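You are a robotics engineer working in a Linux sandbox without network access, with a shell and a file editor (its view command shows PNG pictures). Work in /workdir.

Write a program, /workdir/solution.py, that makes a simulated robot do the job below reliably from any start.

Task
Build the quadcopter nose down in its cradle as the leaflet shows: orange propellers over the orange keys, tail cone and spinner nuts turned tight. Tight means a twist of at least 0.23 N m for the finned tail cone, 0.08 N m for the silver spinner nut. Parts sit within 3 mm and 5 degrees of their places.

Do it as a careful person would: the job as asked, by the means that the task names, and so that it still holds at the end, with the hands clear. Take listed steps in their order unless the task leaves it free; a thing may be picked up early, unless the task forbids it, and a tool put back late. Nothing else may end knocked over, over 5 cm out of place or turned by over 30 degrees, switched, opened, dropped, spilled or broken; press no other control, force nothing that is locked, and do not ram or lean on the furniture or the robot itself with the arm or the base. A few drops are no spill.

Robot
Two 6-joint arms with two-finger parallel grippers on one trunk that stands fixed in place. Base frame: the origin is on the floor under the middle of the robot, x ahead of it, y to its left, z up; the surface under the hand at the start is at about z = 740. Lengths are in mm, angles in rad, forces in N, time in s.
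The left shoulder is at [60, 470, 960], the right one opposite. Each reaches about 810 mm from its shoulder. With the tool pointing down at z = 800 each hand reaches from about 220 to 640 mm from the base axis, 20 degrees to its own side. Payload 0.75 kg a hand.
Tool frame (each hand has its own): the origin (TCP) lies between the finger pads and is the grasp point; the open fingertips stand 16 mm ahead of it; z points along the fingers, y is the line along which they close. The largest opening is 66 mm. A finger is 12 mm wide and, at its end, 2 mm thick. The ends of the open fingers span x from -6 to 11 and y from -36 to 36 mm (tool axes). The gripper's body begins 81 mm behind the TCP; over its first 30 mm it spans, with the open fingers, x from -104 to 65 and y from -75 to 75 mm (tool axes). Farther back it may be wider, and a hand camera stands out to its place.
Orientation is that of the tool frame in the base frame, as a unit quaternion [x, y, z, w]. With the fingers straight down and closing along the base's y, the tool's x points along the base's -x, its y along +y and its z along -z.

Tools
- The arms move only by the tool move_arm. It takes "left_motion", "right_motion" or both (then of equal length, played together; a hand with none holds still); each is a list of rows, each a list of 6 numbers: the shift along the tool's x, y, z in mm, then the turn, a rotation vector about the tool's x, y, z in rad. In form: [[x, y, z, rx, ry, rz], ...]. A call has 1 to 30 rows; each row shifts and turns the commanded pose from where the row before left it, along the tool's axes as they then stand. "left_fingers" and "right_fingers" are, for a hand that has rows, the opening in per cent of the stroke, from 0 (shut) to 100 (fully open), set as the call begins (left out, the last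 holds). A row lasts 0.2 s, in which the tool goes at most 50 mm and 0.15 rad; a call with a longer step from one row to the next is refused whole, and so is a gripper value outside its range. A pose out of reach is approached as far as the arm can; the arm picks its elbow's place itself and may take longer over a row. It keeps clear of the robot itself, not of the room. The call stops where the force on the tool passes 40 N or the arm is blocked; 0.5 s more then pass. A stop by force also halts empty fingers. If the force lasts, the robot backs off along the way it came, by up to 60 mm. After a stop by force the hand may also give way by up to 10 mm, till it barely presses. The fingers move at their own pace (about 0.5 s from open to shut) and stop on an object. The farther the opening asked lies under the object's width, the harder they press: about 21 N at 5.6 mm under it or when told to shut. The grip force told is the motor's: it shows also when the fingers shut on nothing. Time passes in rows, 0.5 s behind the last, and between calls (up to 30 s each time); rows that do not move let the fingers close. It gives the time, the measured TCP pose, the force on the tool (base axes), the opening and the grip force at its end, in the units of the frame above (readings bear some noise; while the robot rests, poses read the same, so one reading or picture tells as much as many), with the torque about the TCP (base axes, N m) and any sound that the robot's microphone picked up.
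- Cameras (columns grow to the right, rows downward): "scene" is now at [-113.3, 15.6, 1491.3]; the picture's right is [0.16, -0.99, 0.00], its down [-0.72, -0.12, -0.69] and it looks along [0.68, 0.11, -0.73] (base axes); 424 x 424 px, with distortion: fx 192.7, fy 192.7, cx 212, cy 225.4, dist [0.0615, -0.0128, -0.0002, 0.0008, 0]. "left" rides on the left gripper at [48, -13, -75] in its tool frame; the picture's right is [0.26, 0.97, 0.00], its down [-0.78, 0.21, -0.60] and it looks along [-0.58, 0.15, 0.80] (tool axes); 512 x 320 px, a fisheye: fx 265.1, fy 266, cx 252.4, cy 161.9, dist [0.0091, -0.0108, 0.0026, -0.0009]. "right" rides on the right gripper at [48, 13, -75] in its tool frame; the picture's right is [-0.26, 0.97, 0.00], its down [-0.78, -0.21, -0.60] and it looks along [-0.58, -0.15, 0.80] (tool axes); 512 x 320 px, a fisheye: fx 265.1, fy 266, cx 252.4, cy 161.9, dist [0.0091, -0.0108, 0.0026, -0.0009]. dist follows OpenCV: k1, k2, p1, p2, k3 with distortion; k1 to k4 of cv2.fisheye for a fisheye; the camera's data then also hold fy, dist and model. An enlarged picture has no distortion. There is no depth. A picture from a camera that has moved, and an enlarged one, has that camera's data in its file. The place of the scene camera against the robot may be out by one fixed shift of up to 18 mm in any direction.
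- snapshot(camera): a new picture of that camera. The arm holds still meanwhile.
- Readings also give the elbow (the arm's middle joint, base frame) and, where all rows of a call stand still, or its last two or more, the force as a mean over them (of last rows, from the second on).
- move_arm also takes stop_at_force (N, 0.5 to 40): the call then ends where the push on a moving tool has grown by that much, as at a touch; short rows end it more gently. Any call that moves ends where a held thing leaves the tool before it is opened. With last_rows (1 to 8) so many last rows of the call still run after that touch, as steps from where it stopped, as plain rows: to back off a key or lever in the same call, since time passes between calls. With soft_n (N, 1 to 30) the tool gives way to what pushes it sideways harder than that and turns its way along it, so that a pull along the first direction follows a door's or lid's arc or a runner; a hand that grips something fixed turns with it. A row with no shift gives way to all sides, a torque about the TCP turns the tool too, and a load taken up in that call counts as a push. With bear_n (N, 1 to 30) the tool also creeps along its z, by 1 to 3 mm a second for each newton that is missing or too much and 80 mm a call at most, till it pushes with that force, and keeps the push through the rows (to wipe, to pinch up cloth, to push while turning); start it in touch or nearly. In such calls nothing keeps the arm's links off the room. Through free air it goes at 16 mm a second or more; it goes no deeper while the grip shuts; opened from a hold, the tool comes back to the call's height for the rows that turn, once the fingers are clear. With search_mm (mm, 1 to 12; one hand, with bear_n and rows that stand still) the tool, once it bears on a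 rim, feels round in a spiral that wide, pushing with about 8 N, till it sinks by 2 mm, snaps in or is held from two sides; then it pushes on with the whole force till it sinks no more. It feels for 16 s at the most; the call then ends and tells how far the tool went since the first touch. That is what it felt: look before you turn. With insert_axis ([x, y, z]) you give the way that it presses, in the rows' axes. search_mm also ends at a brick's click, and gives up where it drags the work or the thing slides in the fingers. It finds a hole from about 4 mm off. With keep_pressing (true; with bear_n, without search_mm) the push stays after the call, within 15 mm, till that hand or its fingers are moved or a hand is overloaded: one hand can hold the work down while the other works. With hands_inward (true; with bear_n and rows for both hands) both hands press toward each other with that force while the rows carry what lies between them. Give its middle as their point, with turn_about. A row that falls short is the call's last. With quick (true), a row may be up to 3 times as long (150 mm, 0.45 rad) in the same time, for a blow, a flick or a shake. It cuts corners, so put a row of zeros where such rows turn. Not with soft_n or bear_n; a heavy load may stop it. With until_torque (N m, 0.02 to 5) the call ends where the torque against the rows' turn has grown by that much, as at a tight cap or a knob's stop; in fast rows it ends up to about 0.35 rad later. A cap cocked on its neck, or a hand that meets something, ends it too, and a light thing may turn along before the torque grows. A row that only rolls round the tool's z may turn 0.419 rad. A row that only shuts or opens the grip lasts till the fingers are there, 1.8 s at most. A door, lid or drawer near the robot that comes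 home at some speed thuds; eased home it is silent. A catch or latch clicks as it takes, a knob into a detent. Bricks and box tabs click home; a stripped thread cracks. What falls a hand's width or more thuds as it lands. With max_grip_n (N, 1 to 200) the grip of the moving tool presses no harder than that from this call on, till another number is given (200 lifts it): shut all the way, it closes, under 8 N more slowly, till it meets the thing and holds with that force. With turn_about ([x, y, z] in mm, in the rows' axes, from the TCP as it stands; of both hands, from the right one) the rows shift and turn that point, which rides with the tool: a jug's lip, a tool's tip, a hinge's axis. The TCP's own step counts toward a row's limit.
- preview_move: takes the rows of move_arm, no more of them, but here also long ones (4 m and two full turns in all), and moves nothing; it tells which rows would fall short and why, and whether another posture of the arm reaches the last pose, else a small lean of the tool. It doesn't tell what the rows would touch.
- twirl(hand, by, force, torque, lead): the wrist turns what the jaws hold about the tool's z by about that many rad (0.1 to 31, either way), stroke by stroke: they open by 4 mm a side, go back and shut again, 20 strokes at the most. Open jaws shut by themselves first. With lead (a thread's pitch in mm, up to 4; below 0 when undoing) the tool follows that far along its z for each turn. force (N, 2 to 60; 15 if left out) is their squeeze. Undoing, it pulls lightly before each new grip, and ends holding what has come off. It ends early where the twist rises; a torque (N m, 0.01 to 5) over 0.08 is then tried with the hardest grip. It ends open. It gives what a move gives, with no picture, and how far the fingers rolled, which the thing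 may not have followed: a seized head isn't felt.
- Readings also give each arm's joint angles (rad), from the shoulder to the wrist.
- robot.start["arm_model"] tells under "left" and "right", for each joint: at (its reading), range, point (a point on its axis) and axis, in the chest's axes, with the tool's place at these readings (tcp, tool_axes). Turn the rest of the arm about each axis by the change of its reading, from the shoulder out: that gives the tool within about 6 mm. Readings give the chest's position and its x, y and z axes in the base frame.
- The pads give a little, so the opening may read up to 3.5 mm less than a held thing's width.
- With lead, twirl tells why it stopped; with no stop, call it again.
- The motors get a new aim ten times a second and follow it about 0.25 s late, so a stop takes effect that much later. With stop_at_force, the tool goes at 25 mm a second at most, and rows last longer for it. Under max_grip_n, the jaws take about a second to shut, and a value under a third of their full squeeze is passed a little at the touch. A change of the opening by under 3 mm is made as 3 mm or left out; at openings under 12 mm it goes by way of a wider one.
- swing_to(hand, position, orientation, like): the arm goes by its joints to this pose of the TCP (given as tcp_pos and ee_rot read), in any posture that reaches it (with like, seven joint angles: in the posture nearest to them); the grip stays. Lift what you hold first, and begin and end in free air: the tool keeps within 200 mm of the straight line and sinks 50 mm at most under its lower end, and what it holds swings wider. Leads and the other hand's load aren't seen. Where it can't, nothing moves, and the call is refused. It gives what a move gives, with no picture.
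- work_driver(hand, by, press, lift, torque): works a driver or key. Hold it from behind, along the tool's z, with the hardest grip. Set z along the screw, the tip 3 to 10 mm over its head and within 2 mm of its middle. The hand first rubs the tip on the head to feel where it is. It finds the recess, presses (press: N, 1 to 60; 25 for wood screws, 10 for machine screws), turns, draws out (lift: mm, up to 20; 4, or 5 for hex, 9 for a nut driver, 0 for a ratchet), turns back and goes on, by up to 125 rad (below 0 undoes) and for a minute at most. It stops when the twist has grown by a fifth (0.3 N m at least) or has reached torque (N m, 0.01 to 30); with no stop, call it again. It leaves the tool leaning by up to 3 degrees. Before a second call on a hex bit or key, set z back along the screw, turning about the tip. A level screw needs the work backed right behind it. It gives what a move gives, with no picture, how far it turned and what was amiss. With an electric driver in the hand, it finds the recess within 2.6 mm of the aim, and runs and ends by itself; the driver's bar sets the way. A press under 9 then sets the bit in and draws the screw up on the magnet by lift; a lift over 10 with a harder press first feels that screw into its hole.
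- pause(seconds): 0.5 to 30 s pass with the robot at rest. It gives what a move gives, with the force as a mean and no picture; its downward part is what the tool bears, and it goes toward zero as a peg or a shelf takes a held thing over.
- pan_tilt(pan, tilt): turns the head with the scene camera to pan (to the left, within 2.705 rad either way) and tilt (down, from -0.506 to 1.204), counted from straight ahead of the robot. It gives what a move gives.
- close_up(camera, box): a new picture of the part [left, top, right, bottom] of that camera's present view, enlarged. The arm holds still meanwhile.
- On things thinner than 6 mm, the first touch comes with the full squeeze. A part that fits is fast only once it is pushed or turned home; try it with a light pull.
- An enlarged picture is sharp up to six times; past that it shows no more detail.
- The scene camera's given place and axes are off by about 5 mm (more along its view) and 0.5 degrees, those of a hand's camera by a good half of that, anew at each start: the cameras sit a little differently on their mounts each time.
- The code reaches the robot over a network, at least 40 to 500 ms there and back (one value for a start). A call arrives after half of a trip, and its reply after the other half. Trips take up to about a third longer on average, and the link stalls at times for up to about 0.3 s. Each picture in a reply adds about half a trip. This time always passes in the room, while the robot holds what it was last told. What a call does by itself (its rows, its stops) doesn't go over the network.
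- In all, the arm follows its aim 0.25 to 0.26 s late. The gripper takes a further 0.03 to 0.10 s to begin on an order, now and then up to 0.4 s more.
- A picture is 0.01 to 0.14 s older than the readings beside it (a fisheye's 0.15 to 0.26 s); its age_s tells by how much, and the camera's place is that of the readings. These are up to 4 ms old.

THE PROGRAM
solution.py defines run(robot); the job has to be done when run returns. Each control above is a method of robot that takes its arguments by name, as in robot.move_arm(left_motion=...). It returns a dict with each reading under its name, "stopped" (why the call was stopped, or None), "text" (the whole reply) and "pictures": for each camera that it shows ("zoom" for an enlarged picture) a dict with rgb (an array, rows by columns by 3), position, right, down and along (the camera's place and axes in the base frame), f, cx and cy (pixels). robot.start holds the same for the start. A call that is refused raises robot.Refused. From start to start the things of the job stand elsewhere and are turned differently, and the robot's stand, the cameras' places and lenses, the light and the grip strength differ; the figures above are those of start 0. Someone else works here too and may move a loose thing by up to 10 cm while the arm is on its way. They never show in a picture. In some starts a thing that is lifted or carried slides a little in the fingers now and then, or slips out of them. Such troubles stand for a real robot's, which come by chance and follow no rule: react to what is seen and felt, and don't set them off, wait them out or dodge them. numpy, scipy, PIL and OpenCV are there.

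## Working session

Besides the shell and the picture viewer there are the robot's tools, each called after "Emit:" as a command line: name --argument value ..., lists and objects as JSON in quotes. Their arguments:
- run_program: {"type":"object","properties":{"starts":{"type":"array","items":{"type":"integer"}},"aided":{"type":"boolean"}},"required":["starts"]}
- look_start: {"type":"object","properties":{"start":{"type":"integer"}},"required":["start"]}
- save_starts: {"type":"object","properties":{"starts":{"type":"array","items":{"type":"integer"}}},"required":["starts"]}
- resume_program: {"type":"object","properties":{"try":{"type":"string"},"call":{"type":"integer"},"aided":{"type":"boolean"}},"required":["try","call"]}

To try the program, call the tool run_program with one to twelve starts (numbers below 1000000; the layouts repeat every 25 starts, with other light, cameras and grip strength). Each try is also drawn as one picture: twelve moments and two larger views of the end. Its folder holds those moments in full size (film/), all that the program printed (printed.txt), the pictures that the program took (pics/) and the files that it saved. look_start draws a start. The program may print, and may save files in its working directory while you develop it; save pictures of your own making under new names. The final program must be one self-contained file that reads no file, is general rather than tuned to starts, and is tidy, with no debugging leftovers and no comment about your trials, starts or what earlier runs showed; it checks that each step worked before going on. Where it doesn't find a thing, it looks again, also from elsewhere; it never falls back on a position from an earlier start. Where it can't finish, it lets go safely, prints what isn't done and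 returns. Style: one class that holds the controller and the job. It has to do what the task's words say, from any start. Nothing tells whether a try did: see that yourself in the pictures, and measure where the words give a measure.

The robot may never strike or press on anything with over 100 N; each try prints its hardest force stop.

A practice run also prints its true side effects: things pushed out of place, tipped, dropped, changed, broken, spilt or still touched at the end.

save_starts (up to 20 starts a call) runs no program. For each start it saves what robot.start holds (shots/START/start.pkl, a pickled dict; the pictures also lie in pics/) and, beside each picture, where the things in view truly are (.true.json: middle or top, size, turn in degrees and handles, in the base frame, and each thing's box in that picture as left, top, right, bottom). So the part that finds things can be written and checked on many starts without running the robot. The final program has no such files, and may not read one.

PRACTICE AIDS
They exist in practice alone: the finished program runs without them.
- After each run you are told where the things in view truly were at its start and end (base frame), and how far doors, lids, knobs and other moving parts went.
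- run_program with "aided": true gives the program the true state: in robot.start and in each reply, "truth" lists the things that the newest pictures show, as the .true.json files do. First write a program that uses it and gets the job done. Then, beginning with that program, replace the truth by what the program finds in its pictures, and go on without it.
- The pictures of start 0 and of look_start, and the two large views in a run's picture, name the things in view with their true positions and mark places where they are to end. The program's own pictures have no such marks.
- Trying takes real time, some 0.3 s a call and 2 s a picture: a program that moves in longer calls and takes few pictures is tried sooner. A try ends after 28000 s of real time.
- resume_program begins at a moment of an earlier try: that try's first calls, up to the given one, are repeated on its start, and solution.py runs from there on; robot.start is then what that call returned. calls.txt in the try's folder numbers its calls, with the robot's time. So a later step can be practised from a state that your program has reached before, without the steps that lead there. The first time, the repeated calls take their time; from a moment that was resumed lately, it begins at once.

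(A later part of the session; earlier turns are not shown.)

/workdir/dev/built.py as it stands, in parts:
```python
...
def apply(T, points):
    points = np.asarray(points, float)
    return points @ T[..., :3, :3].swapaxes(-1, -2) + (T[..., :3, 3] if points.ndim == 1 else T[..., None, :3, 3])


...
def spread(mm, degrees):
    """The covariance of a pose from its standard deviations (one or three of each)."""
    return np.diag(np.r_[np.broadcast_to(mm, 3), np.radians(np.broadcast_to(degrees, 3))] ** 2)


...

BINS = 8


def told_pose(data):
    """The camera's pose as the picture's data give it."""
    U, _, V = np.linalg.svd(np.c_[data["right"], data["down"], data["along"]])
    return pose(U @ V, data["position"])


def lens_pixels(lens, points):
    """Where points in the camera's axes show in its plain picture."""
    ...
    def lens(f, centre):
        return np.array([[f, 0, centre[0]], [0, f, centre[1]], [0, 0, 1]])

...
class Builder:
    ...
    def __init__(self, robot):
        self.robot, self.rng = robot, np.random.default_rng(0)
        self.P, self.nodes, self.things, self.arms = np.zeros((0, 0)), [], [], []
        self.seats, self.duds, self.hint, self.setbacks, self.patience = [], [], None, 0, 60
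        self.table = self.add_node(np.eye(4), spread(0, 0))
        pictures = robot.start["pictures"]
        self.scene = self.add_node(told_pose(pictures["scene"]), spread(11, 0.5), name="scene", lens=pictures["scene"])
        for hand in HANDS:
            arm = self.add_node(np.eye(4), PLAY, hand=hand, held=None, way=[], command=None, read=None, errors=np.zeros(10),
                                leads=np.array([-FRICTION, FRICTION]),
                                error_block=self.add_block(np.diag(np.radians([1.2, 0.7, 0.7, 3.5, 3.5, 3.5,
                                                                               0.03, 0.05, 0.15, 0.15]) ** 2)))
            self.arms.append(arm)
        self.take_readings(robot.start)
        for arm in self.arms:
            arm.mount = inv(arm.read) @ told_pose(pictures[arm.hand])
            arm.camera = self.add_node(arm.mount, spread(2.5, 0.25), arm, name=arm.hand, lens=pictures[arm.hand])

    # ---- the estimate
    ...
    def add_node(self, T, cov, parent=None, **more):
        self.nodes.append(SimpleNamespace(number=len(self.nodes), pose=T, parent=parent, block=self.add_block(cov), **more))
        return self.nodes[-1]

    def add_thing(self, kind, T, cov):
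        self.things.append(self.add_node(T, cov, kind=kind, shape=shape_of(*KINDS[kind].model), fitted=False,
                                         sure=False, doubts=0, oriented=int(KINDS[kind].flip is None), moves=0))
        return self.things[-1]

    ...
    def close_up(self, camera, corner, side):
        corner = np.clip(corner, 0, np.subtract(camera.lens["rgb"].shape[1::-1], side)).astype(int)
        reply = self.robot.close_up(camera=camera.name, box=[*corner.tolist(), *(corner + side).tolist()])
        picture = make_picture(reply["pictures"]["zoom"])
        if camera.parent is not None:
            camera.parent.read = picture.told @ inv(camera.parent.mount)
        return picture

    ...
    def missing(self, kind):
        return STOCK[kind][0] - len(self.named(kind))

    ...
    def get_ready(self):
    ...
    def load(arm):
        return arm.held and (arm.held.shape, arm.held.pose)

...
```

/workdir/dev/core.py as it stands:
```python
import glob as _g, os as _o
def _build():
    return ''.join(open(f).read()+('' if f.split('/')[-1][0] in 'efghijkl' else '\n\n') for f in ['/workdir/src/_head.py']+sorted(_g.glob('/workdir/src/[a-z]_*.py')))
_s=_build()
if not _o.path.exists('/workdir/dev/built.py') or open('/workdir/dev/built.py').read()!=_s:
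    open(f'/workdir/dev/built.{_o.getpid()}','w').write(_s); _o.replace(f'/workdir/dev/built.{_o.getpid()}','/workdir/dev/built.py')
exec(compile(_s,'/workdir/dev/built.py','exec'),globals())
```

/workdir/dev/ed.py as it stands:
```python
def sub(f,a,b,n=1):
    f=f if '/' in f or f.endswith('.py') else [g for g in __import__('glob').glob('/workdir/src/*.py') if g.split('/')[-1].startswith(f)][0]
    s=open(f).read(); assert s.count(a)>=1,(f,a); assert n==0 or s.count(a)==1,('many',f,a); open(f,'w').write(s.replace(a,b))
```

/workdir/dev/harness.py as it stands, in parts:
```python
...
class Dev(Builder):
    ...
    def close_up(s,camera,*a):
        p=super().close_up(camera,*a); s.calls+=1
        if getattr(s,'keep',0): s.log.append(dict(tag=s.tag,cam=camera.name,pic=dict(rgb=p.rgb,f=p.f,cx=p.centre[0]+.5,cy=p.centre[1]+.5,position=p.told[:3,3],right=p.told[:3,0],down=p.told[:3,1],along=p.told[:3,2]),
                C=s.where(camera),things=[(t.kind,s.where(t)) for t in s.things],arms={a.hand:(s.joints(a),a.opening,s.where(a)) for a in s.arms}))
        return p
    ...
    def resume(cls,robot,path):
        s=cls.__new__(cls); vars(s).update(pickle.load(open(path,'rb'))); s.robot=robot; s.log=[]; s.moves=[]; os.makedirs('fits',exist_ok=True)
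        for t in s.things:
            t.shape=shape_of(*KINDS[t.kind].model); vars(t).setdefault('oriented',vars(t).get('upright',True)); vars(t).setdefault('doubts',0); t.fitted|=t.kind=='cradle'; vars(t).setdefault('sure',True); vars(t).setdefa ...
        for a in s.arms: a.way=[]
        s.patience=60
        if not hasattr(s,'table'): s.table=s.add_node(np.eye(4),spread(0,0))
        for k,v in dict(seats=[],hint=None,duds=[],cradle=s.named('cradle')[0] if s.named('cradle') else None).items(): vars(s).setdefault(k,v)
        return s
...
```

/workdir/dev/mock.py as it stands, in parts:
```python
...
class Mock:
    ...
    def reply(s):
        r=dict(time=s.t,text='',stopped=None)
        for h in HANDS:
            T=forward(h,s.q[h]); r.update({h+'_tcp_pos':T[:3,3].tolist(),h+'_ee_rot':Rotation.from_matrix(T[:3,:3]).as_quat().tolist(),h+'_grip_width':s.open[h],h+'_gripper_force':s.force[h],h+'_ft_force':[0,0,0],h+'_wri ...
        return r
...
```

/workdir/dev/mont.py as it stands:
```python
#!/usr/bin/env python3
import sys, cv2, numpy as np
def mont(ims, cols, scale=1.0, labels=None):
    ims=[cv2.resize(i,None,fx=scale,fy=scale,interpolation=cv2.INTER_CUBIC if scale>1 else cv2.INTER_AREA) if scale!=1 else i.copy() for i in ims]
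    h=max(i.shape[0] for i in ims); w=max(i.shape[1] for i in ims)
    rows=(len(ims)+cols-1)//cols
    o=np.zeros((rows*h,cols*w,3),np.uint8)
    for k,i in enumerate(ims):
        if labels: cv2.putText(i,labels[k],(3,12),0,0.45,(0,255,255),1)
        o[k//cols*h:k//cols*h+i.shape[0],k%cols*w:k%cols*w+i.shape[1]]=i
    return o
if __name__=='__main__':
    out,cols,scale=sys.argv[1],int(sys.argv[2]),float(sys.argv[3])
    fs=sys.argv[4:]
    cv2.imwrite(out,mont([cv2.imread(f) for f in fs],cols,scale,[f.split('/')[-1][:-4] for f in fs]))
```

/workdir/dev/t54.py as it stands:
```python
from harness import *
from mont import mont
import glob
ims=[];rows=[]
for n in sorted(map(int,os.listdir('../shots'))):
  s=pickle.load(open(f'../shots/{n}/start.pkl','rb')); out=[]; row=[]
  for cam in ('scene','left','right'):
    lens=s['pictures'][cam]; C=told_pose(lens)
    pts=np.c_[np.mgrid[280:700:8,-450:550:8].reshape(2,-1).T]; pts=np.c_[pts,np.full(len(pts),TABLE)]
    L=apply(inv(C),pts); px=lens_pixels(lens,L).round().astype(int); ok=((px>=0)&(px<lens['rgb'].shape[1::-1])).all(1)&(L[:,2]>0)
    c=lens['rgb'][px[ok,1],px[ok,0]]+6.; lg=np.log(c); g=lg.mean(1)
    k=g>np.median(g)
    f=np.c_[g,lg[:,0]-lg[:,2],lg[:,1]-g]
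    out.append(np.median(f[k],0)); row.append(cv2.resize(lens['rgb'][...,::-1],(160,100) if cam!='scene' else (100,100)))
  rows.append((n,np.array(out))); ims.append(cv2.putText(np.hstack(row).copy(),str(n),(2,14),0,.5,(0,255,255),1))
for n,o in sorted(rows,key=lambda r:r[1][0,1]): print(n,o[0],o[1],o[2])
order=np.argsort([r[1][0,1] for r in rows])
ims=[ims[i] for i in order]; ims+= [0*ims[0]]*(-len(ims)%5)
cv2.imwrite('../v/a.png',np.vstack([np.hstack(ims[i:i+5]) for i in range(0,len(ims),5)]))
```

```bash
cd /workdir/dev; export OPENBLAS_NUM_THREADS=1; python3 t54.py
```

```text
121 [ 4.7  -0.33  0.07] [4.81 0.23 0.03] [4.54 0.21 0.03]
1055 [5.13 0.02 0.02] [5.2  0.16 0.02] [5.12 0.08 0.01]
1019 [4.82 0.04 0.04] [4.79 0.19 0.02] [4.7  0.21 0.02]
1041 [4.96 0.08 0.03] [5.08 0.15 0.02] [5.02 0.2  0.01]
1017 [4.95 0.08 0.01] [5.01 0.14 0.03] [4.95 0.07 0.01]
1022 [4.63 0.08 0.02] [4.73 0.17 0.03] [4.58 0.17 0.02]
1006 [4.93 0.09 0.03] [5.33 0.15 0.02] [5.03 0.18 0.02]
1005 [4.66 0.09 0.02] [4.89 0.15 0.02] [4.87 0.03 0.  ]
1053 [4.81 0.09 0.04] [4.83 0.22 0.01] [4.86 0.21 0.01]
16 [4.62 0.1  0.01] [4.95 0.12 0.01] [4.69 0.12 0.01]
1012 [4.9  0.1  0.02] [5.02 0.14 0.02] [4.96 0.12 0.03]
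1015 [4.71 0.1  0.02] [4.78 0.18 0.02] [4.76 0.16 0.02]
1042 [4.93 0.11 0.02] [5.   0.19 0.02] [5.02 0.11 0.  ]
1010 [4.82 0.11 0.02] [5.04 0.16 0.02] [4.76 0.04 0.01]
1036 [4.81 0.11 0.03] [4.84 0.16 0.03] [4.87 0.14 0.02]
1039 [4.88 0.11 0.04] [4.99 0.18 0.03] [4.72 0.16 0.04]
12 [4.66 0.11 0.03] [4.71 0.2  0.02] [4.79 0.29 0.02]
1051 [4.75 0.12 0.03] [4.9  0.18 0.03] [5.14 0.08 0.01]
1003 [5.06 0.12 0.03] [5.1  0.16 0.02] [4.86 0.19 0.03]
1044 [4.89 0.12 0.03] [5.02 0.16 0.02] [5.03 0.15 0.02]
1034 [4.58 0.13 0.03] [4.78 0.34 0.  ] [4.66 0.29 0.02]
18 [4.68 0.13 0.01] [4.73 0.14 0.02] [4.47 0.17 0.01]
1049 [4.74 0.14 0.03] [4.91 0.15 0.03] [4.5  0.13 0.02]
0 [4.48 0.14 0.03] [4.78 0.06 0.02] [4.55 0.12 0.03]
1027 [4.54 0.14 0.  ] [4.76 0.23 0.02] [4.58 0.25 0.02]
1047 [4.7  0.14 0.03] [4.98 0.17 0.03] [5.05 0.17 0.02]
1016 [4.64 0.15 0.04] [4.98 0.17 0.04] [4.73 0.23 0.03]
1002 [4.85 0.15 0.02] [5.15 0.17 0.02] [4.84 0.13 0.03]
5 [5.02 0.16 0.02] [5.06 0.16 0.02] [5.06 0.13 0.02]
23 [4.84 0.16 0.02] [4.95 0.17 0.03] [4.8  0.23 0.02]
1030 [4.81 0.16 0.02] [4.87 0.16 0.03] [4.95 0.17 0.02]
1004 [4.89 0.17 0.02] [4.96 0.23 0.02] [4.84 0.2  0.02]
3 [4.6  0.17 0.03] [4.68 0.23 0.02] [4.39 0.16 0.02]
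1035 [4.54 0.17 0.03] [4.74 0.17 0.03] [4.49 0.12 0.03]
1050 [4.63 0.17 0.03] [4.73 0.18 0.03] [4.63 0.11 0.02]
2 [4.59 0.17 0.02] [4.5  0.19 0.01] [4.56 0.14 0.01]
1032 [4.67 0.17 0.04] [4.84 0.14 0.04] [4.64 0.15 0.02]
1040 [4.61 0.17 0.03] [4.61 0.16 0.04] [4.51 0.13 0.03]
24 [4.73 0.17 0.01] [4.72 0.23 0.02] [4.68 0.23 0.01]
11 [4.89 0.17 0.03] [5.13 0.14 0.02] [4.74 0.13 0.03]
1058 [4.88 0.17 0.02] [5.25 0.14 0.02] [5.14 0.16 0.03]
15 [4.72 0.17 0.02] [4.8  0.19 0.01] [4.5  0.14 0.02]
4 [4.68 0.18 0.03] [4.86 0.26 0.04] [4.71 0.09 0.05]
1031 [4.86 0.18 0.02] [4.95 0.07 0.03] [4.89 0.09 0.04]
1020 [4.53 0.18 0.02] [4.73 0.18 0.02] [4.75 0.15 0.01]
1023 [4.72 0.18 0.02] [4.75 0.24 0.02] [4.78 0.2  0.03]
1048 [4.86 0.18 0.03] [5.09 0.23 0.03] [4.78 0.21 0.03]
1038 [5.03 0.18 0.02] [5.11 0.15 0.03] [4.9  0.16 0.03]
1 [4.72 0.19 0.04] [4.92 0.16 0.02] [4.71 0.2  0.03]
1054 [4.78 0.19 0.03] [5.12 0.15 0.03] [4.7  0.25 0.03]
10 [4.45 0.19 0.03] [4.47 0.11 0.02] [4.21 0.25 0.01]
1026 [4.71 0.19 0.01] [4.77 0.19 0.02] [4.8  0.13 0.01]
14 [4.89 0.19 0.02] [5.15 0.2  0.02] [4.84 0.09 0.02]
1028 [4.89 0.2  0.02] [4.84 0.13 0.03] [4.85 0.12 0.02]
7 [4.65 0.2  0.03] [4.82 0.21 0.03] [4.73 0.15 0.02]
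13 [4.61 0.2  0.03] [4.56 0.19 0.04] [4.57 0.24 0.03]
1046 [4.88 0.2  0.04] [5.14 0.15 0.03] [4.87 0.26 0.03]
1045 [4.56 0.2  0.03] [4.71 0.22 0.02] [4.75 0.22 0.03]
1007 [4.54 0.21 0.02] [4.64 0.1  0.03] [4.57 0.08 0.03]
1011 [4.6  0.21 0.03] [4.8  0.21 0.03] [4.68 0.16 0.04]
22 [4.76 0.21 0.03] [4.83 0.18 0.03] [4.67 0.23 0.03]
1009 [4.7  0.21 0.01] [4.86 0.14 0.02] [4.8  0.23 0.02]
1059 [4.77 0.21 0.03] [4.99 0.26 0.02] [4.95 0.35 0.02]
1025 [4.55 0.22 0.03] [4.71 0.17 0.02] [4.79 0.22 0.03]
9 [4.7  0.22 0.04] [4.74 0.21 0.03] [4.76 0.23 0.04]
1008 [4.68 0.22 0.03] [4.85 0.22 0.03] [4.79 0.28 0.02]
1037 [4.93 0.22 0.03] [5.27 0.17 0.04] [4.87 0.27 0.03]
20 [4.77 0.22 0.02] [4.75 0.3  0.02] [4.76 0.22 0.02]
1052 [4.71 0.23 0.04] [4.9  0.16 0.04] [4.82 0.17 0.03]
1013 [4.67 0.23 0.02] [4.87 0.25 0.02] [4.7  0.18 0.01]
19 [4.47 0.23 0.  ] [4.52 0.21 0.01] [4.41 0.2  0.01]
1014 [4.88 0.23 0.02] [5.09 0.17 0.03] [4.98 0.18 0.03]
17 [4.58 0.24 0.01] [4.85 0.24 0.01] [ 4.91  0.15 -0.  ]
21 [5.   0.24 0.04] [5.03 0.35 0.03] [4.82 0.31 0.03]
1043 [4.9  0.25 0.02] [5.18 0.2  0.03] [4.97 0.15 0.03]
6 [4.6  0.25 0.03] [4.95 0.32 0.03] [4.69 0.26 0.03]
1024 [4.72 0.26 0.03] [4.83 0.21 0.03] [4.6  0.29 0.03]
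1029 [4.66 0.27 0.03] [4.78 0.29 0.03] [4.62 0.19 0.02]
1018 [5.   0.27 0.02] [5.04 0.18 0.02] [5.08 0.17 0.02]
8 [4.55 0.27 0.03] [4.72 0.25 0.04] [4.72 0.26 0.04]
1056 [4.72 0.27 0.03] [4.78 0.31 0.03] [4.78 0.26 0.03]
1001 [4.99 0.28 0.01] [5.08 0.17 0.01] [4.96 0.13 0.01]
1021 [4.87 0.3  0.02] [4.92 0.24 0.03] [4.65 0.25 0.03]
1033 [4.77 0.37 0.02] [4.84 0.22 0.03] [4.73 0.24 0.03]
1057 [4.66 0.39 0.01] [4.74 0.15 0.03] [4.55 0.13 0.02]
```

```bash
cd /workdir/dev; export OPENBLAS_NUM_THREADS=1; cat > t55.py <<'E'
from harness import *
rows=[]
def cast(lens):
    spots=np.mgrid[250:700:10,-450:450:10,TABLE:TABLE+1].reshape(3,-1).T
    px=lens_pixels(lens,apply(inv(told_pose(lens)),spots)).astype(int)
    px=px[((px>=0)&(px<lens['rgb'].shape[1::-1])).all(1)]
    logs=np.log(cv2.blur(lens['rgb'].astype(np.float32),(5,5))[px[:,1],px[:,0]]+6)
    logs=logs[logs.mean(1)>np.median(logs.mean(1))-0.3]
    warm=logs[:,0]-logs[:,2]
    out=[]
    for qn in (0.0,0.5,0.6):
        m=np.median(logs[warm>=np.quantile(warm,qn)]-logs[warm>=np.quantile(warm,qn)].mean(1,keepdims=True),0); out+=[m[0]-m[2],m[1]]
    return out,len(px)
for n in sorted(map(int,os.listdir('../shots'))):
  s=pickle.load(open(f'../shots/{n}/start.pkl','rb'))
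  rows.append([cast(s['pictures'][c])[0] for c in ('scene','left','right')])
  if n in (121,1055,1057,1033,1005,1010,0,1031): print(n,np.array(rows[-1]).ravel(),[cast(s['pictures'][c])[1] for c in ('scene','left','right')])
R=np.array(rows); R=R[R[:,0,0]>-0.2]
np.set_printoptions(precision=3)
print(R.mean(0)); print(R.std(0)); print((R[:,1]-R[:,2]).std(0)); print(R.min(0)); print(R.max(0))
E
python3 t55.py; grep -n "make_picture\|\.rgb\|\"rgb\"" ../src/*.py
```

```text
0 [0.13 0.03 0.15 0.04 0.15 0.04 0.09 0.02 0.21 0.04 0.21 0.04 0.1  0.02 0.13 0.03 0.14 0.03] [4050, 3114, 3261]
121 [-0.37  0.07 -0.33  0.08 -0.33  0.08  0.22  0.03  0.24  0.04  0.24  0.04  0.2   0.03  0.22  0.03  0.22  0.03] [4050, 3233, 2707]
1005 [ 0.06  0.02  0.1   0.02  0.1   0.02  0.13  0.02  0.16  0.03  0.16  0.03  0.   -0.    0.14  0.02  0.15  0.02] [4050, 3341, 2285]
1010 [0.11 0.02 0.13 0.02 0.13 0.02 0.12 0.01 0.18 0.02 0.19 0.02 0.04 0.01 0.06 0.01 0.07 0.01] [4050, 1680, 3955]
1031 [0.16 0.02 0.21 0.02 0.21 0.03 0.02 0.03 0.1  0.04 0.1  0.04 0.07 0.03 0.12 0.04 0.13 0.04] [4050, 2955, 3465]
1033 [0.36 0.02 0.38 0.03 0.39 0.03 0.22 0.03 0.24 0.03 0.25 0.03 0.23 0.03 0.26 0.03 0.26 0.03] [4050, 3201, 3300]
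1055 [ 0.01  0.01  0.03  0.02  0.04  0.02  0.15  0.01  0.19  0.02  0.19  0.02  0.01 -0.01  0.13  0.01  0.13  0.02] [4050, 3219, 3219]
1057 [0.36 0.   0.42 0.02 0.43 0.02 0.12 0.02 0.19 0.04 0.2  0.04 0.09 0.02 0.17 0.03 0.18 0.04] [4050, 3941, 2526]
[[0.164 0.022 0.203 0.029 0.21  0.03 ]
 [0.171 0.022 0.216 0.03  0.222 0.031]
 [0.158 0.02  0.212 0.029 0.218 0.03 ]]
[[0.063 0.01  0.065 0.009 0.066 0.009]
 [0.062 0.008 0.053 0.008 0.054 0.008]
 [0.072 0.011 0.06  0.008 0.06  0.008]]
[0.07  0.01  0.054 0.006 0.055 0.006]
[[ 0.013 -0.001  0.033  0.007  0.043  0.008]
 [ 0.017  0.     0.096  0.009  0.103  0.01 ]
 [ 0.003 -0.009  0.064  0.012  0.071  0.013]]
[[0.36  0.042 0.418 0.047 0.429 0.048]
 [0.35  0.044 0.377 0.049 0.388 0.049]
 [0.345 0.043 0.368 0.051 0.385 0.051]]
../src/d_vision.py:22:def make_picture(data):
../src/d_vision.py:24:    tone = np.sqrt(data["rgb"].astype(np.float32) + 4)
../src/d_vision.py:29:    return SimpleNamespace(rgb=data["rgb"], tone=tone, smooth=smooth, grain=max(grain, 0.012), f=data["f"],
../src/d_vision.py:229:    return picture.rgb[tuple(pixels[((pixels >= 0) & (pixels < picture.size)).all(1)].T[::-1])] + 2.0
../src/d_vision.py:271:        total = total + weight * cv2.warpPerspective(picture.rgb, H, size, flags=cv2.INTER_CUBIC, borderMode=cv2.BORDER_REPLICATE)
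../src/d_vision.py:273:    picture = make_picture(dict(view, rgb=total / weights))
../src/d_vision.py:331:    logs = np.log(cv2.blur(picture.rgb.clip(0).astype(np.float32), (2, 2)) + 6)
../src/f_see.py:21:        corner = np.clip(corner, 0, np.subtract(camera.lens["rgb"].shape[1::-1], side)).astype(int)
../src/f_see.py:23:        picture = make_picture(reply["pictures"]["zoom"])
../src/f_see.py:31:        size = np.array(lens["rgb"].shape[1::-1])
../src/f_see.py:43:        seen = ((pixels > 0) & (pixels < lens["rgb"].shape[1::-1])).all(1)
../src/f_see.py:138:            seen = ((pixels > 0) & (pixels < arm.camera.lens["rgb"].shape[1::-1])).all(1)
../src/f_zfind.py:43:        lens, size = camera.lens, np.array(camera.lens["rgb"].shape[1::-1])
```

```bash
cd /workdir; ls shots/121 shots/121/pics; python3 -c "
import cv2,numpy as np,pickle
ims=[]
for n in (121,1057,0):
    s=pickle.load(open(f'shots/{n}/start.pkl','rb')); ims.append(s['pictures']['scene']['rgb'][...,::-1])
cv2.imwrite('v/a.png',np.hstack(ims))"
```

```text
shots/121:
pics
start.pkl

shots/121/pics:
000_left.json
000_left.png
000_left.true.json
000_right.json
000_right.png
000_right.true.json
000_scene.json
000_scene.png
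000_scene.true.json
```

View /workdir/v/a.png

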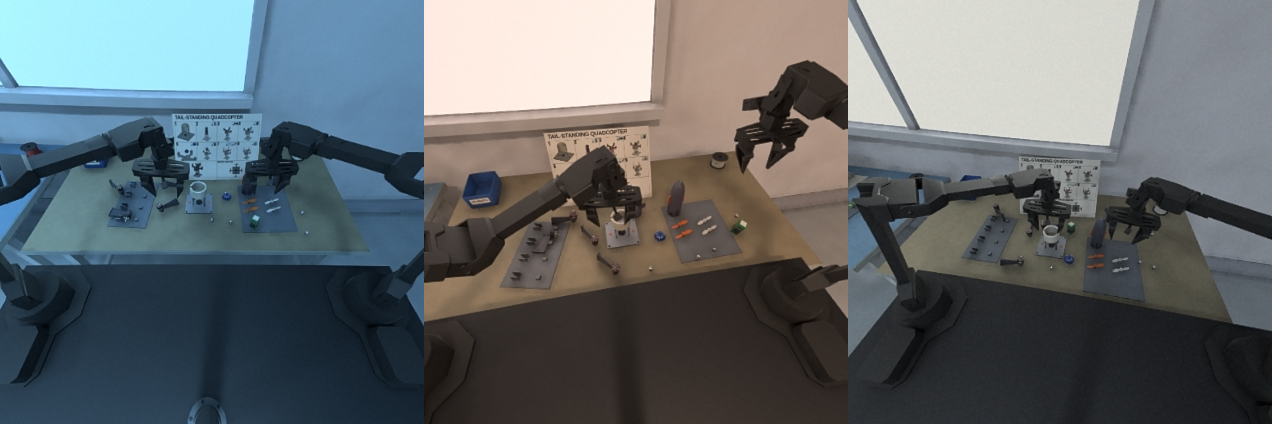

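```bash
cd /workdir/dev; export OPENBLAS_NUM_THREADS=1; cat > t56.py <<'E'
from harness import *
ims=[]
for n in (121,1057,1033,1055,1019,0,1005,1031):
  s=pickle.load(open(f'../shots/{n}/start.pkl','rb')); row=[]
  for c in ('scene','left','right'):
    lg=np.log(cv2.blur(s['pictures'][c]['rgb'].astype(np.float32),(5,5))+1); w=lg[...,0]-lg[...,2]
    im=cv2.applyColorMap(np.clip(128+w*128,0,255).astype(np.uint8),cv2.COLORMAP_JET)
    row.append(cv2.resize(im,(200,200) if c=='scene' else (320,200)))
  ims.append(cv2.putText(np.hstack(row).copy(),str(n),(2,14),0,.5,(255,255,255),1))
cv2.imwrite('../v/a.png',np.vstack([np.hstack(ims[i:i+2]) for i in range(0,8,2)]))
E
python3 t56.py
```

```text
(no output)
```

View /workdir/v/a.png

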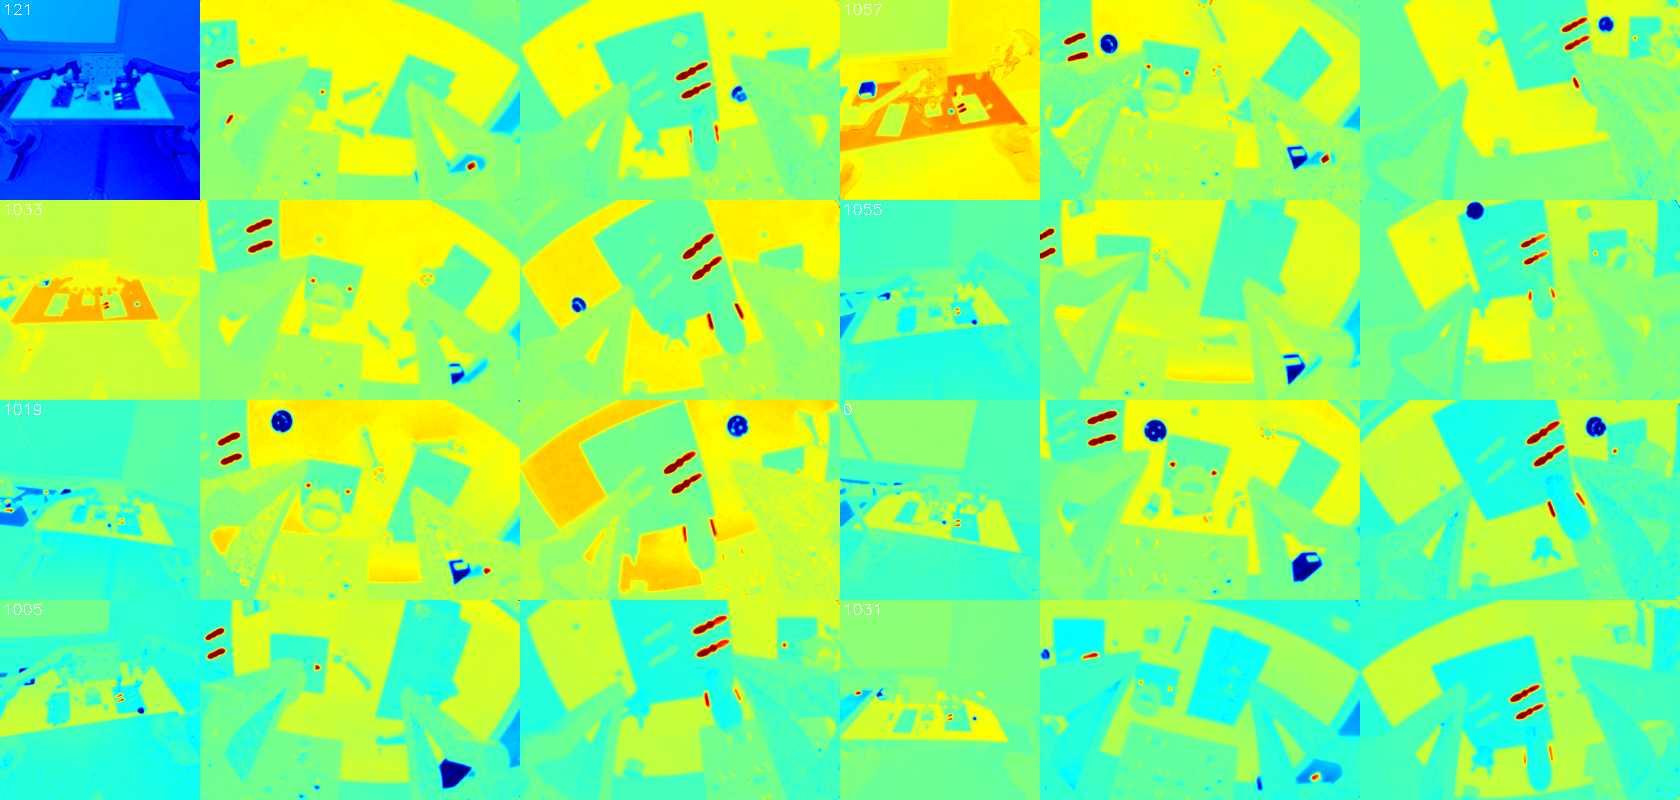

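```bash
cd /workdir/dev; export OPENBLAS_NUM_THREADS=1; cat > /tmp/e.py <<'E'
from ed import sub
sub('d_','''def make_picture(data):''','''def white_balance(lens):
    """The gains that take the colour cast out of a camera, from a plain picture of the beige table."""
    spots = np.mgrid[250:700:10, -450:450:10, TABLE:TABLE + 1].reshape(3, -1).T
    pixels = lens_pixels(lens, apply(inv(told_pose(lens)), spots)).astype(int)
    pixels = pixels[((pixels >= 0) & (pixels < lens["rgb"].shape[1::-1])).all(1)]
    if len(pixels) < 200:
        return np.ones(3, np.float32)
    logs = np.log(cv2.blur(lens["rgb"], (5, 5))[tuple(pixels.T[::-1])] + np.float32(6))
    logs = logs[logs.mean(1) > np.median(logs.mean(1)) - 0.3]
    warm = logs[:, 0] - logs[:, 2]
    return np.exp(BEIGE - np.median((logs - logs.mean(1, keepdims=True))[warm >= np.median(warm)], 0))


def make_picture(data):''')
sub('d_','''BINS = 8
''','''BINS = 8
BEIGE = np.float32([0.09, 0.03, -0.12])      # the table's red, green and blue, as logarithms less their mean
''')
sub('e_','''        self.scene = self.add_node(told_pose(pictures["scene"]), spread(11, 0.5), name="scene", lens=pictures["scene"])
''','''        self.scene = self.add_camera("scene", told_pose(pictures["scene"]), spread(11, 0.5))
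''')
sub('e_','''            arm.camera = self.add_node(arm.mount, spread(2.5, 0.25), arm, name=arm.hand, lens=pictures[arm.hand])
''','''            arm.camera = self.add_camera(arm.hand, arm.mount, spread(2.5, 0.25), arm)
''')
sub('e_','''    def add_thing(self''','''    def add_camera(self, name, T, cov, parent=None):
        lens = self.robot.start["pictures"][name]
        return self.add_node(T, cov, parent, name=name, lens=lens, gains=white_balance(lens))

    def add_thing(self''')
sub('f_s','''        reply = self.robot.close_up(camera=camera.name, box=[*corner.tolist(), *(corner + side).tolist()])
        picture = make_picture(reply["pictures"]["zoom"])
''','''        data = self.robot.close_up(camera=camera.name, box=[*corner.tolist(), *(corner + side).tolist()])["pictures"]["zoom"]
        picture = make_picture(dict(data, rgb=np.minimum(data["rgb"] * camera.gains, 255 * camera.gains.min())))
''')
E
PYTHONPATH=. python3 /tmp/e.py
sed -i 's/^        s.patience=60$/        s.patience=60\n        for c in (s.scene,*[a.camera for a in s.arms]): vars(c).setdefault("gains",np.ones(3,np.float32))/' harness.py
cat > t57.py <<'E'
from harness import *
G=[]
for n in sorted(map(int,os.listdir('../shots'))):
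  s=pickle.load(open(f'../shots/{n}/start.pkl','rb'))
  G.append([white_balance(s['pictures'][c]) for c in ('scene','left','right')])
  if n in (121,1057,1055,0): print(n,np.array(G[-1]).ravel(),G[-1][0].dtype)
print(np.mean(G,0),np.std(G,0),np.min(G,0),np.max(G,0))
E
python3 t57.py
cat > /workdir/solution.py <<'E'
import sys; sys.path.insert(0,'/workdir/dev')
from harness import *
@guarded
def run(robot,box):
    b=Dev(robot); box.append(b); b.in_row=5; b.most=14; b.limit=5500
    b.get_ready(); print([(k,b.missing(k)) for k in STOCK if b.missing(k)])
E
grep -h SETBACK ../runs/052_start*/log.txt | cut -c1-220
```

```text
0 [1.03 0.99 0.97 1.   0.99 1.   1.04 1.   0.96] float32
121 [1.34 0.95 0.78 0.99 0.99 1.02 1.   1.   1.01] float32
1055 [1.09 1.01 0.91 1.01 1.01 0.98 1.03 1.02 0.95] float32
1057 [0.9  1.01 1.1  1.01 0.99 0.99 1.02 1.   0.98] float32
[[1.01 1.   0.99]
 [1.   1.   1.  ]
 [1.   1.   1.  ]] [[0.05 0.01 0.04]
 [0.03 0.01 0.03]
 [0.03 0.01 0.03]] [[0.9  0.95 0.78]
 [0.92 0.98 0.95]
 [0.92 0.98 0.92]] [[1.34 1.02 1.1 ]
 [1.06 1.02 1.09]
 [1.07 1.02 1.08]]
[435s cpu67 c293] SETBACK RuntimeError('the left arm was stopped: stopped in row 6 (left hand): the held thing left the tool; the commanded pose is now the measured one') send:1692 < follow:1703 < follow:37 < travel:1836
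[201s cpu48 c113] SETBACK RuntimeError('the fuselage is not seen in the hand') line_up:2285 < fit:2369 < install:2729 < install:81 < advance:2809
[1903s cpu178 c1346] SETBACK RuntimeError('the left arm was stopped: stopped in row 4 (left hand): the held thing left the tool; the commanded pose is now the measured one') send:1692 < follow:1703 < follow:37 < swing:24
[2007s cpu182 c1405] SETBACK RuntimeError('the left arm was stopped: stopped in row 4 (left hand): the held thing left the tool; the commanded pose is now the measured one') send:1692 < follow:1703 < follow:37 < swing:24
[963s cpu122 c599] SETBACK RuntimeError('the cone has moved') grip:2036 < pick:2117 < pick_for:2175 < fetch:2196 < fit:2368 < install:2729 < install:81 < advance:2809
[2010s cpu191 c1218] SETBACK RuntimeError('the fingers missed the nut') stroke:2597 < twist_nut:2623 < screw_nut:2643 < install:2730 < install:81 < advance:2809
[1021s cpu145 c938] SETBACK RuntimeError('the cone is not in its seat') gauge:2396 < screw_cone:2491 < install:2730 < install:81 < advance:2809
[1468s cpu186 c1382] SETBACK RuntimeError('the nut is not where it was') pick_for:2158 < fetch:2196 < fit:2368 < install:2729 < install:81 < advance:2809
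[1429s cpu180 c1186] SETBACK RuntimeError('the nut is not where it was') pick_for:2158 < fetch:2196 < fit:2368 < install:2729 < install:81 < advance:2809
[2694s cpu233 c1915] SETBACK RuntimeError('the nut is not in its seat') gauge:2396 < screw_nut:2638 < install:2730 < install:81 < advance:2809
[336s cpu58 c265] SETBACK RuntimeError('the wing jams') push_in:2346 < fit:2371 < install:2729 < install:81 < advance:2809
[548s cpu87 c492] SETBACK RuntimeError('the left arm does not reach') slide:1846 < land:2294 < enter:2317 < fit:2370 < install:2729 < install:81 < advance:2809
[893s cpu125 c814] SETBACK RuntimeError('the cone has moved') grip:2036 < pick:2117 < pick_for:2175 < fetch:2196 < fit:2368 < install:2729 < install:81 < advance:2809
[819s cpu116 c640] SETBACK RuntimeError('the controller is not where it was') pick_for:2158 < fetch:2196 < fit:2368 < install:2729 < install:81 < advance:2809
[1134s cpu158 c939] SETBACK RuntimeError('the right arm does not reach') slide:1846 < land:2294 < enter:2317 < fit:2370 < install:2729 < install:81 < advance:2809
[1194s cpu164 c984] SETBACK RuntimeError('the fingers do not come round the white propeller') grip:2039 < pick:2117 < pick_for:2175 < fetch:2196 < fit:2368 < install:2729 < install:81 < advance:2809
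[1954s cpu209 c1584] SETBACK RuntimeError('the left arm was stopped: stopped in row 9 (left hand): the held thing left the tool; the commanded pose is now the measured one') send:1692 < follow:1703 < follow:37 < swing:24
[2849s cpu239 c2114] SETBACK RuntimeError('the right arm does not reach') swing:2437 < stroke:2587 < twist_nut:2623 < screw_nut:2643 < install:2730 < install:81 < advance:2809
[44s cpu27 c64] SETBACK RuntimeError('the cradle is not found') get_ready:1647
[65s cpu35 c129] SETBACK RuntimeError('the cradle is not found') get_ready:1647
[89s cpu42 c200] SETBACK RuntimeError('the cradle is not found') get_ready:1647
[115s cpu50 c277] SETBACK RuntimeError('the cradle is not found') get_ready:1647
[136s cpu57 c336] SETBACK RuntimeError('the cradle is not found') get_ready:1647
[156s cpu63 c395] SETBACK RuntimeError('the cradle is not found') get_ready:1647
[559s cpu88 c448] SETBACK RuntimeError('the fingers do not come round the wing') grip:2039 < pick:2117 < pick_for:2175 < fetch:2196 < fit:2368 < install:2729 < install:81 < advance:2809
[615s cpu95 c495] SETBACK RuntimeError('the fingers do not come round the wing') grip:2039 < pick:2117 < pick_for:2175 < fetch:2196 < fit:2368 < install:2729 < install:81 < advance:2809
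[891s cpu130 c716] SETBACK RuntimeError('the controller is not where it was') grip:2032 < pick:2117 < pick_for:2175 < fetch:2196 < fit:2368 < install:2729 < install:81 < advance:2809
[2096s cpu211 c1559] SETBACK RuntimeError('the right arm was stopped: stopped in row 17 (right hand): the held thing left the tool; the commanded pose is now the measured one') send:1692 < follow:1703 < follow:37 < swing
[2207s cpu215 c1608] SETBACK RuntimeError('the right arm does not reach') swing:2437 < stroke:2587 < twist_nut:2623 < screw_nut:2643 < install:2730 < install:81 < advance:2809
[2258s cpu218 c1631] SETBACK RuntimeError('the right arm was stopped: stopped in row 22 (right hand): the held thing left the tool; the commanded pose is now the measured one') send:1692 < follow:1703 < follow:37 < swing
```

Emit:
run_program --starts '[121,1057]'

```text
start 121: the program ran to its end; ended at 26 s after 67 calls; force stops 0; side effects: none; picture: runs/056_start121/film.png
truly, at the start (base frame, mm): keyed fuselage middle [616.0, -189.0, 832.0], turned -89.0 degrees; green slim pack middle [401.0, -197.0, 776.0], turned -35.0 degrees; round controller middle [576.0, -85.0, 753.0], turned 68.0 degrees; motor wing middle [456.0, 401.0, 757.0], turned -93.0 degrees; orange propeller middle [486.0, -191.0, 761.0], turned -69.0 degrees; motor wing middle [644.0, 187.0, 775.0], turned -102.0 degrees; white propeller middle [487.0, -298.0, 761.0], turned -69.0 degrees; motor wing middle [614.0, 453.0, 778.0], turned -133.0 degrees; orange propeller middle [536.0, -190.0, 761.0], turned -69.0 degrees; motor wing middle [505.0, 195.0, 775.0], turned 123.0 degrees; white propeller middle [537.0, -297.0, 761.0], turned -69.0 degrees; finned tail cone middle [681.0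, -350.0, 779.0], turned -124.0 degrees; silver spinner nut middle [365.0, -419.0, 749.0], turned 48.0 degrees; silver spinner nut middle [478.0, -429.0, 749.0], turned 135.0 degrees; silver spinner nut middle [423.0, -97.0, 749.0], turned -41.0 degrees; silver spinner nut middle [435.0, -13.0, 749.0], turned 52.0 degrees
truly, at the end (base frame, mm): keyed fuselage middle [616.0, -189.0, 832.0], turned -89.0 degrees; green slim pack middle [401.0, -197.0, 776.0], turned -35.0 degrees; round controller middle [576.0, -85.0, 753.0], turned 68.0 degrees; motor wing middle [456.0, 401.0, 757.0], turned -93.0 degrees; orange propeller middle [486.0, -191.0, 761.0], turned -69.0 degrees; motor wing middle [644.0, 187.0, 775.0], turned -102.0 degrees; white propeller middle [487.0, -298.0, 761.0], turned -69.0 degrees; motor wing middle [614.0, 453.0, 778.0], turned -133.0 degrees; orange propeller middle [536.0, -190.0, 761.0], turned -69.0 degrees; motor wing middle [505.0, 195.0, 775.0], turned 123.0 degrees; white propeller middle [537.0, -297.0, 761.0], turned -69.0 degrees; finned tail cone middle [681.0, -350.0, 779.0], turned -124.0 degrees; silver spinner nut middle [365.0, -419.0, 749.0], turned 48.0 degrees; silver spinner nut middle [478.0, -429.0, 749.0], turned 135.0 degrees; silver spinner nut middle [423.0, -97.0, 749.0], turned -41.0 degrees; silver spinner nut middle [435.0, -13.0, 749.0], turned 52.0 degrees
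/workdir/dev/built.py:768: RuntimeWarning: invalid value encountered in sqrt
  tone = np.sqrt(data["rgb"].astype(np.float32) + 4)
Traceback (most recent call last):
  File "/workdir/dev/harness.py", line 112, in run
    try: f(robot,box)
         ~^^^^^^^^^^^
  File "solution.py", line 6, in run
    b.get_ready(); print([(k,b.missing(k)) for k in STOCK if b.missing(k)])
    ~~~~~~~~~~~^^
  File "/workdir/dev/built.py", line 1665, in get_ready
    raise Setback("the cradle is not found")
RuntimeError: the cradle is not found

start 1057: the program ran to its end; ended at 97 s after 76 calls; force stops 0; side effects: none; picture: runs/056_start1057/film.png
truly, at the start (base frame, mm): keyed fuselage middle [510.0, -288.0, 832.0], turned -89.0 degrees; green slim pack middle [365.0, -508.0, 773.0], turned 50.0 degrees; round controller middle [392.0, -197.0, 753.0], turned -162.0 degrees; motor wing middle [442.0, 243.0, 758.0], turned -17.0 degrees; orange propeller middle [380.0, -291.0, 761.0], turned -69.0 degrees; motor wing middle [535.0, 174.0, 777.0], turned -86.0 degrees; white propeller middle [382.0, -398.0, 761.0], turned -69.0 degrees; motor wing middle [431.0, 77.0, 775.0], turned -149.0 degrees; orange propeller middle [430.0, -290.0, 761.0], turned -69.0 degrees; motor wing middle [293.0, 18.0, 775.0], turned -140.0 degrees; white propeller middle [432.0, -397.0, 761.0], turned -69.0 degrees; finned tail cone middle [541.0, -124.0, 775.0], turned 163.0 degrees; silver spinner nut middle [274.0, -315.0, 755.0], turned -108.0 degrees; silver spinner nut middle [295.0, -385.0, 755.0], turned -150.0 degrees; silver spinner nut middle [261.0, -131.0, 749.0], turned 110.0 degrees; silver spinner nut middle [443.0, -547.0, 749.0], turned 51.0 degrees
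truly, at the end (base frame, mm): keyed fuselage middle [510.0, -288.0, 832.0], turned -89.0 degrees; green slim pack middle [365.0, -508.0, 773.0], turned 50.0 degrees; round controller middle [392.0, -197.0, 753.0], turned -162.0 degrees; motor wing middle [442.0, 243.0, 758.0], turned -17.0 degrees; orange propeller middle [380.0, -291.0, 761.0], turned -69.0 degrees; motor wing middle [535.0, 174.0, 777.0], turned -86.0 degrees; white propeller middle [382.0, -398.0, 761.0], turned -69.0 degrees; motor wing middle [431.0, 77.0, 775.0], turned -149.0 degrees; orange propeller middle [430.0, -290.0, 761.0], turned -69.0 degrees; motor wing middle [293.0, 18.0, 775.0], turned -140.0 degrees; white propeller middle [432.0, -397.0, 761.0], turned -69.0 degrees; finned tail cone middle [541.0, -124.0, 775.0], turned 163.0 degrees; silver spinner nut middle [274.0, -315.0, 755.0], turned -108.0 degrees; silver spinner nut middle [295.0, -385.0, 755.0], turned -150.0 degrees; silver spinner nut middle [261.0, -131.0, 749.0], turned 110.0 degrees; silver spinner nut middle [443.0, -547.0, 749.0], turned 51.0 degrees
/workdir/dev/built.py:768: RuntimeWarning: invalid value encountered in sqrt
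  tone = np.sqrt(data["rgb"].astype(np.float32) + 4)
/workdir/dev/built.py:879: RuntimeWarning: invalid value encountered in sqrt
  return offsets, ((b > a) & (b >= c)) * power / (power + (2.5 * picture.grain) ** 2) * (b / (rival + 1e-9)) ** 0.5
Traceback (most recent call last):
  File "/workdir/dev/harness.py", line 112, in run
    try: f(robot,box)
         ~^^^^^^^^^^^
  File "solution.py", line 6, in run
    b.get_ready(); print([(k,b.missing(k)) for k in STOCK if b.missing(k)])
    ~~~~~~~~~~~^^
  File "/workdir/dev/built.py", line 1665, in get_ready
    raise Setback("the cradle is not found")
RuntimeError: the cradle is not found
```

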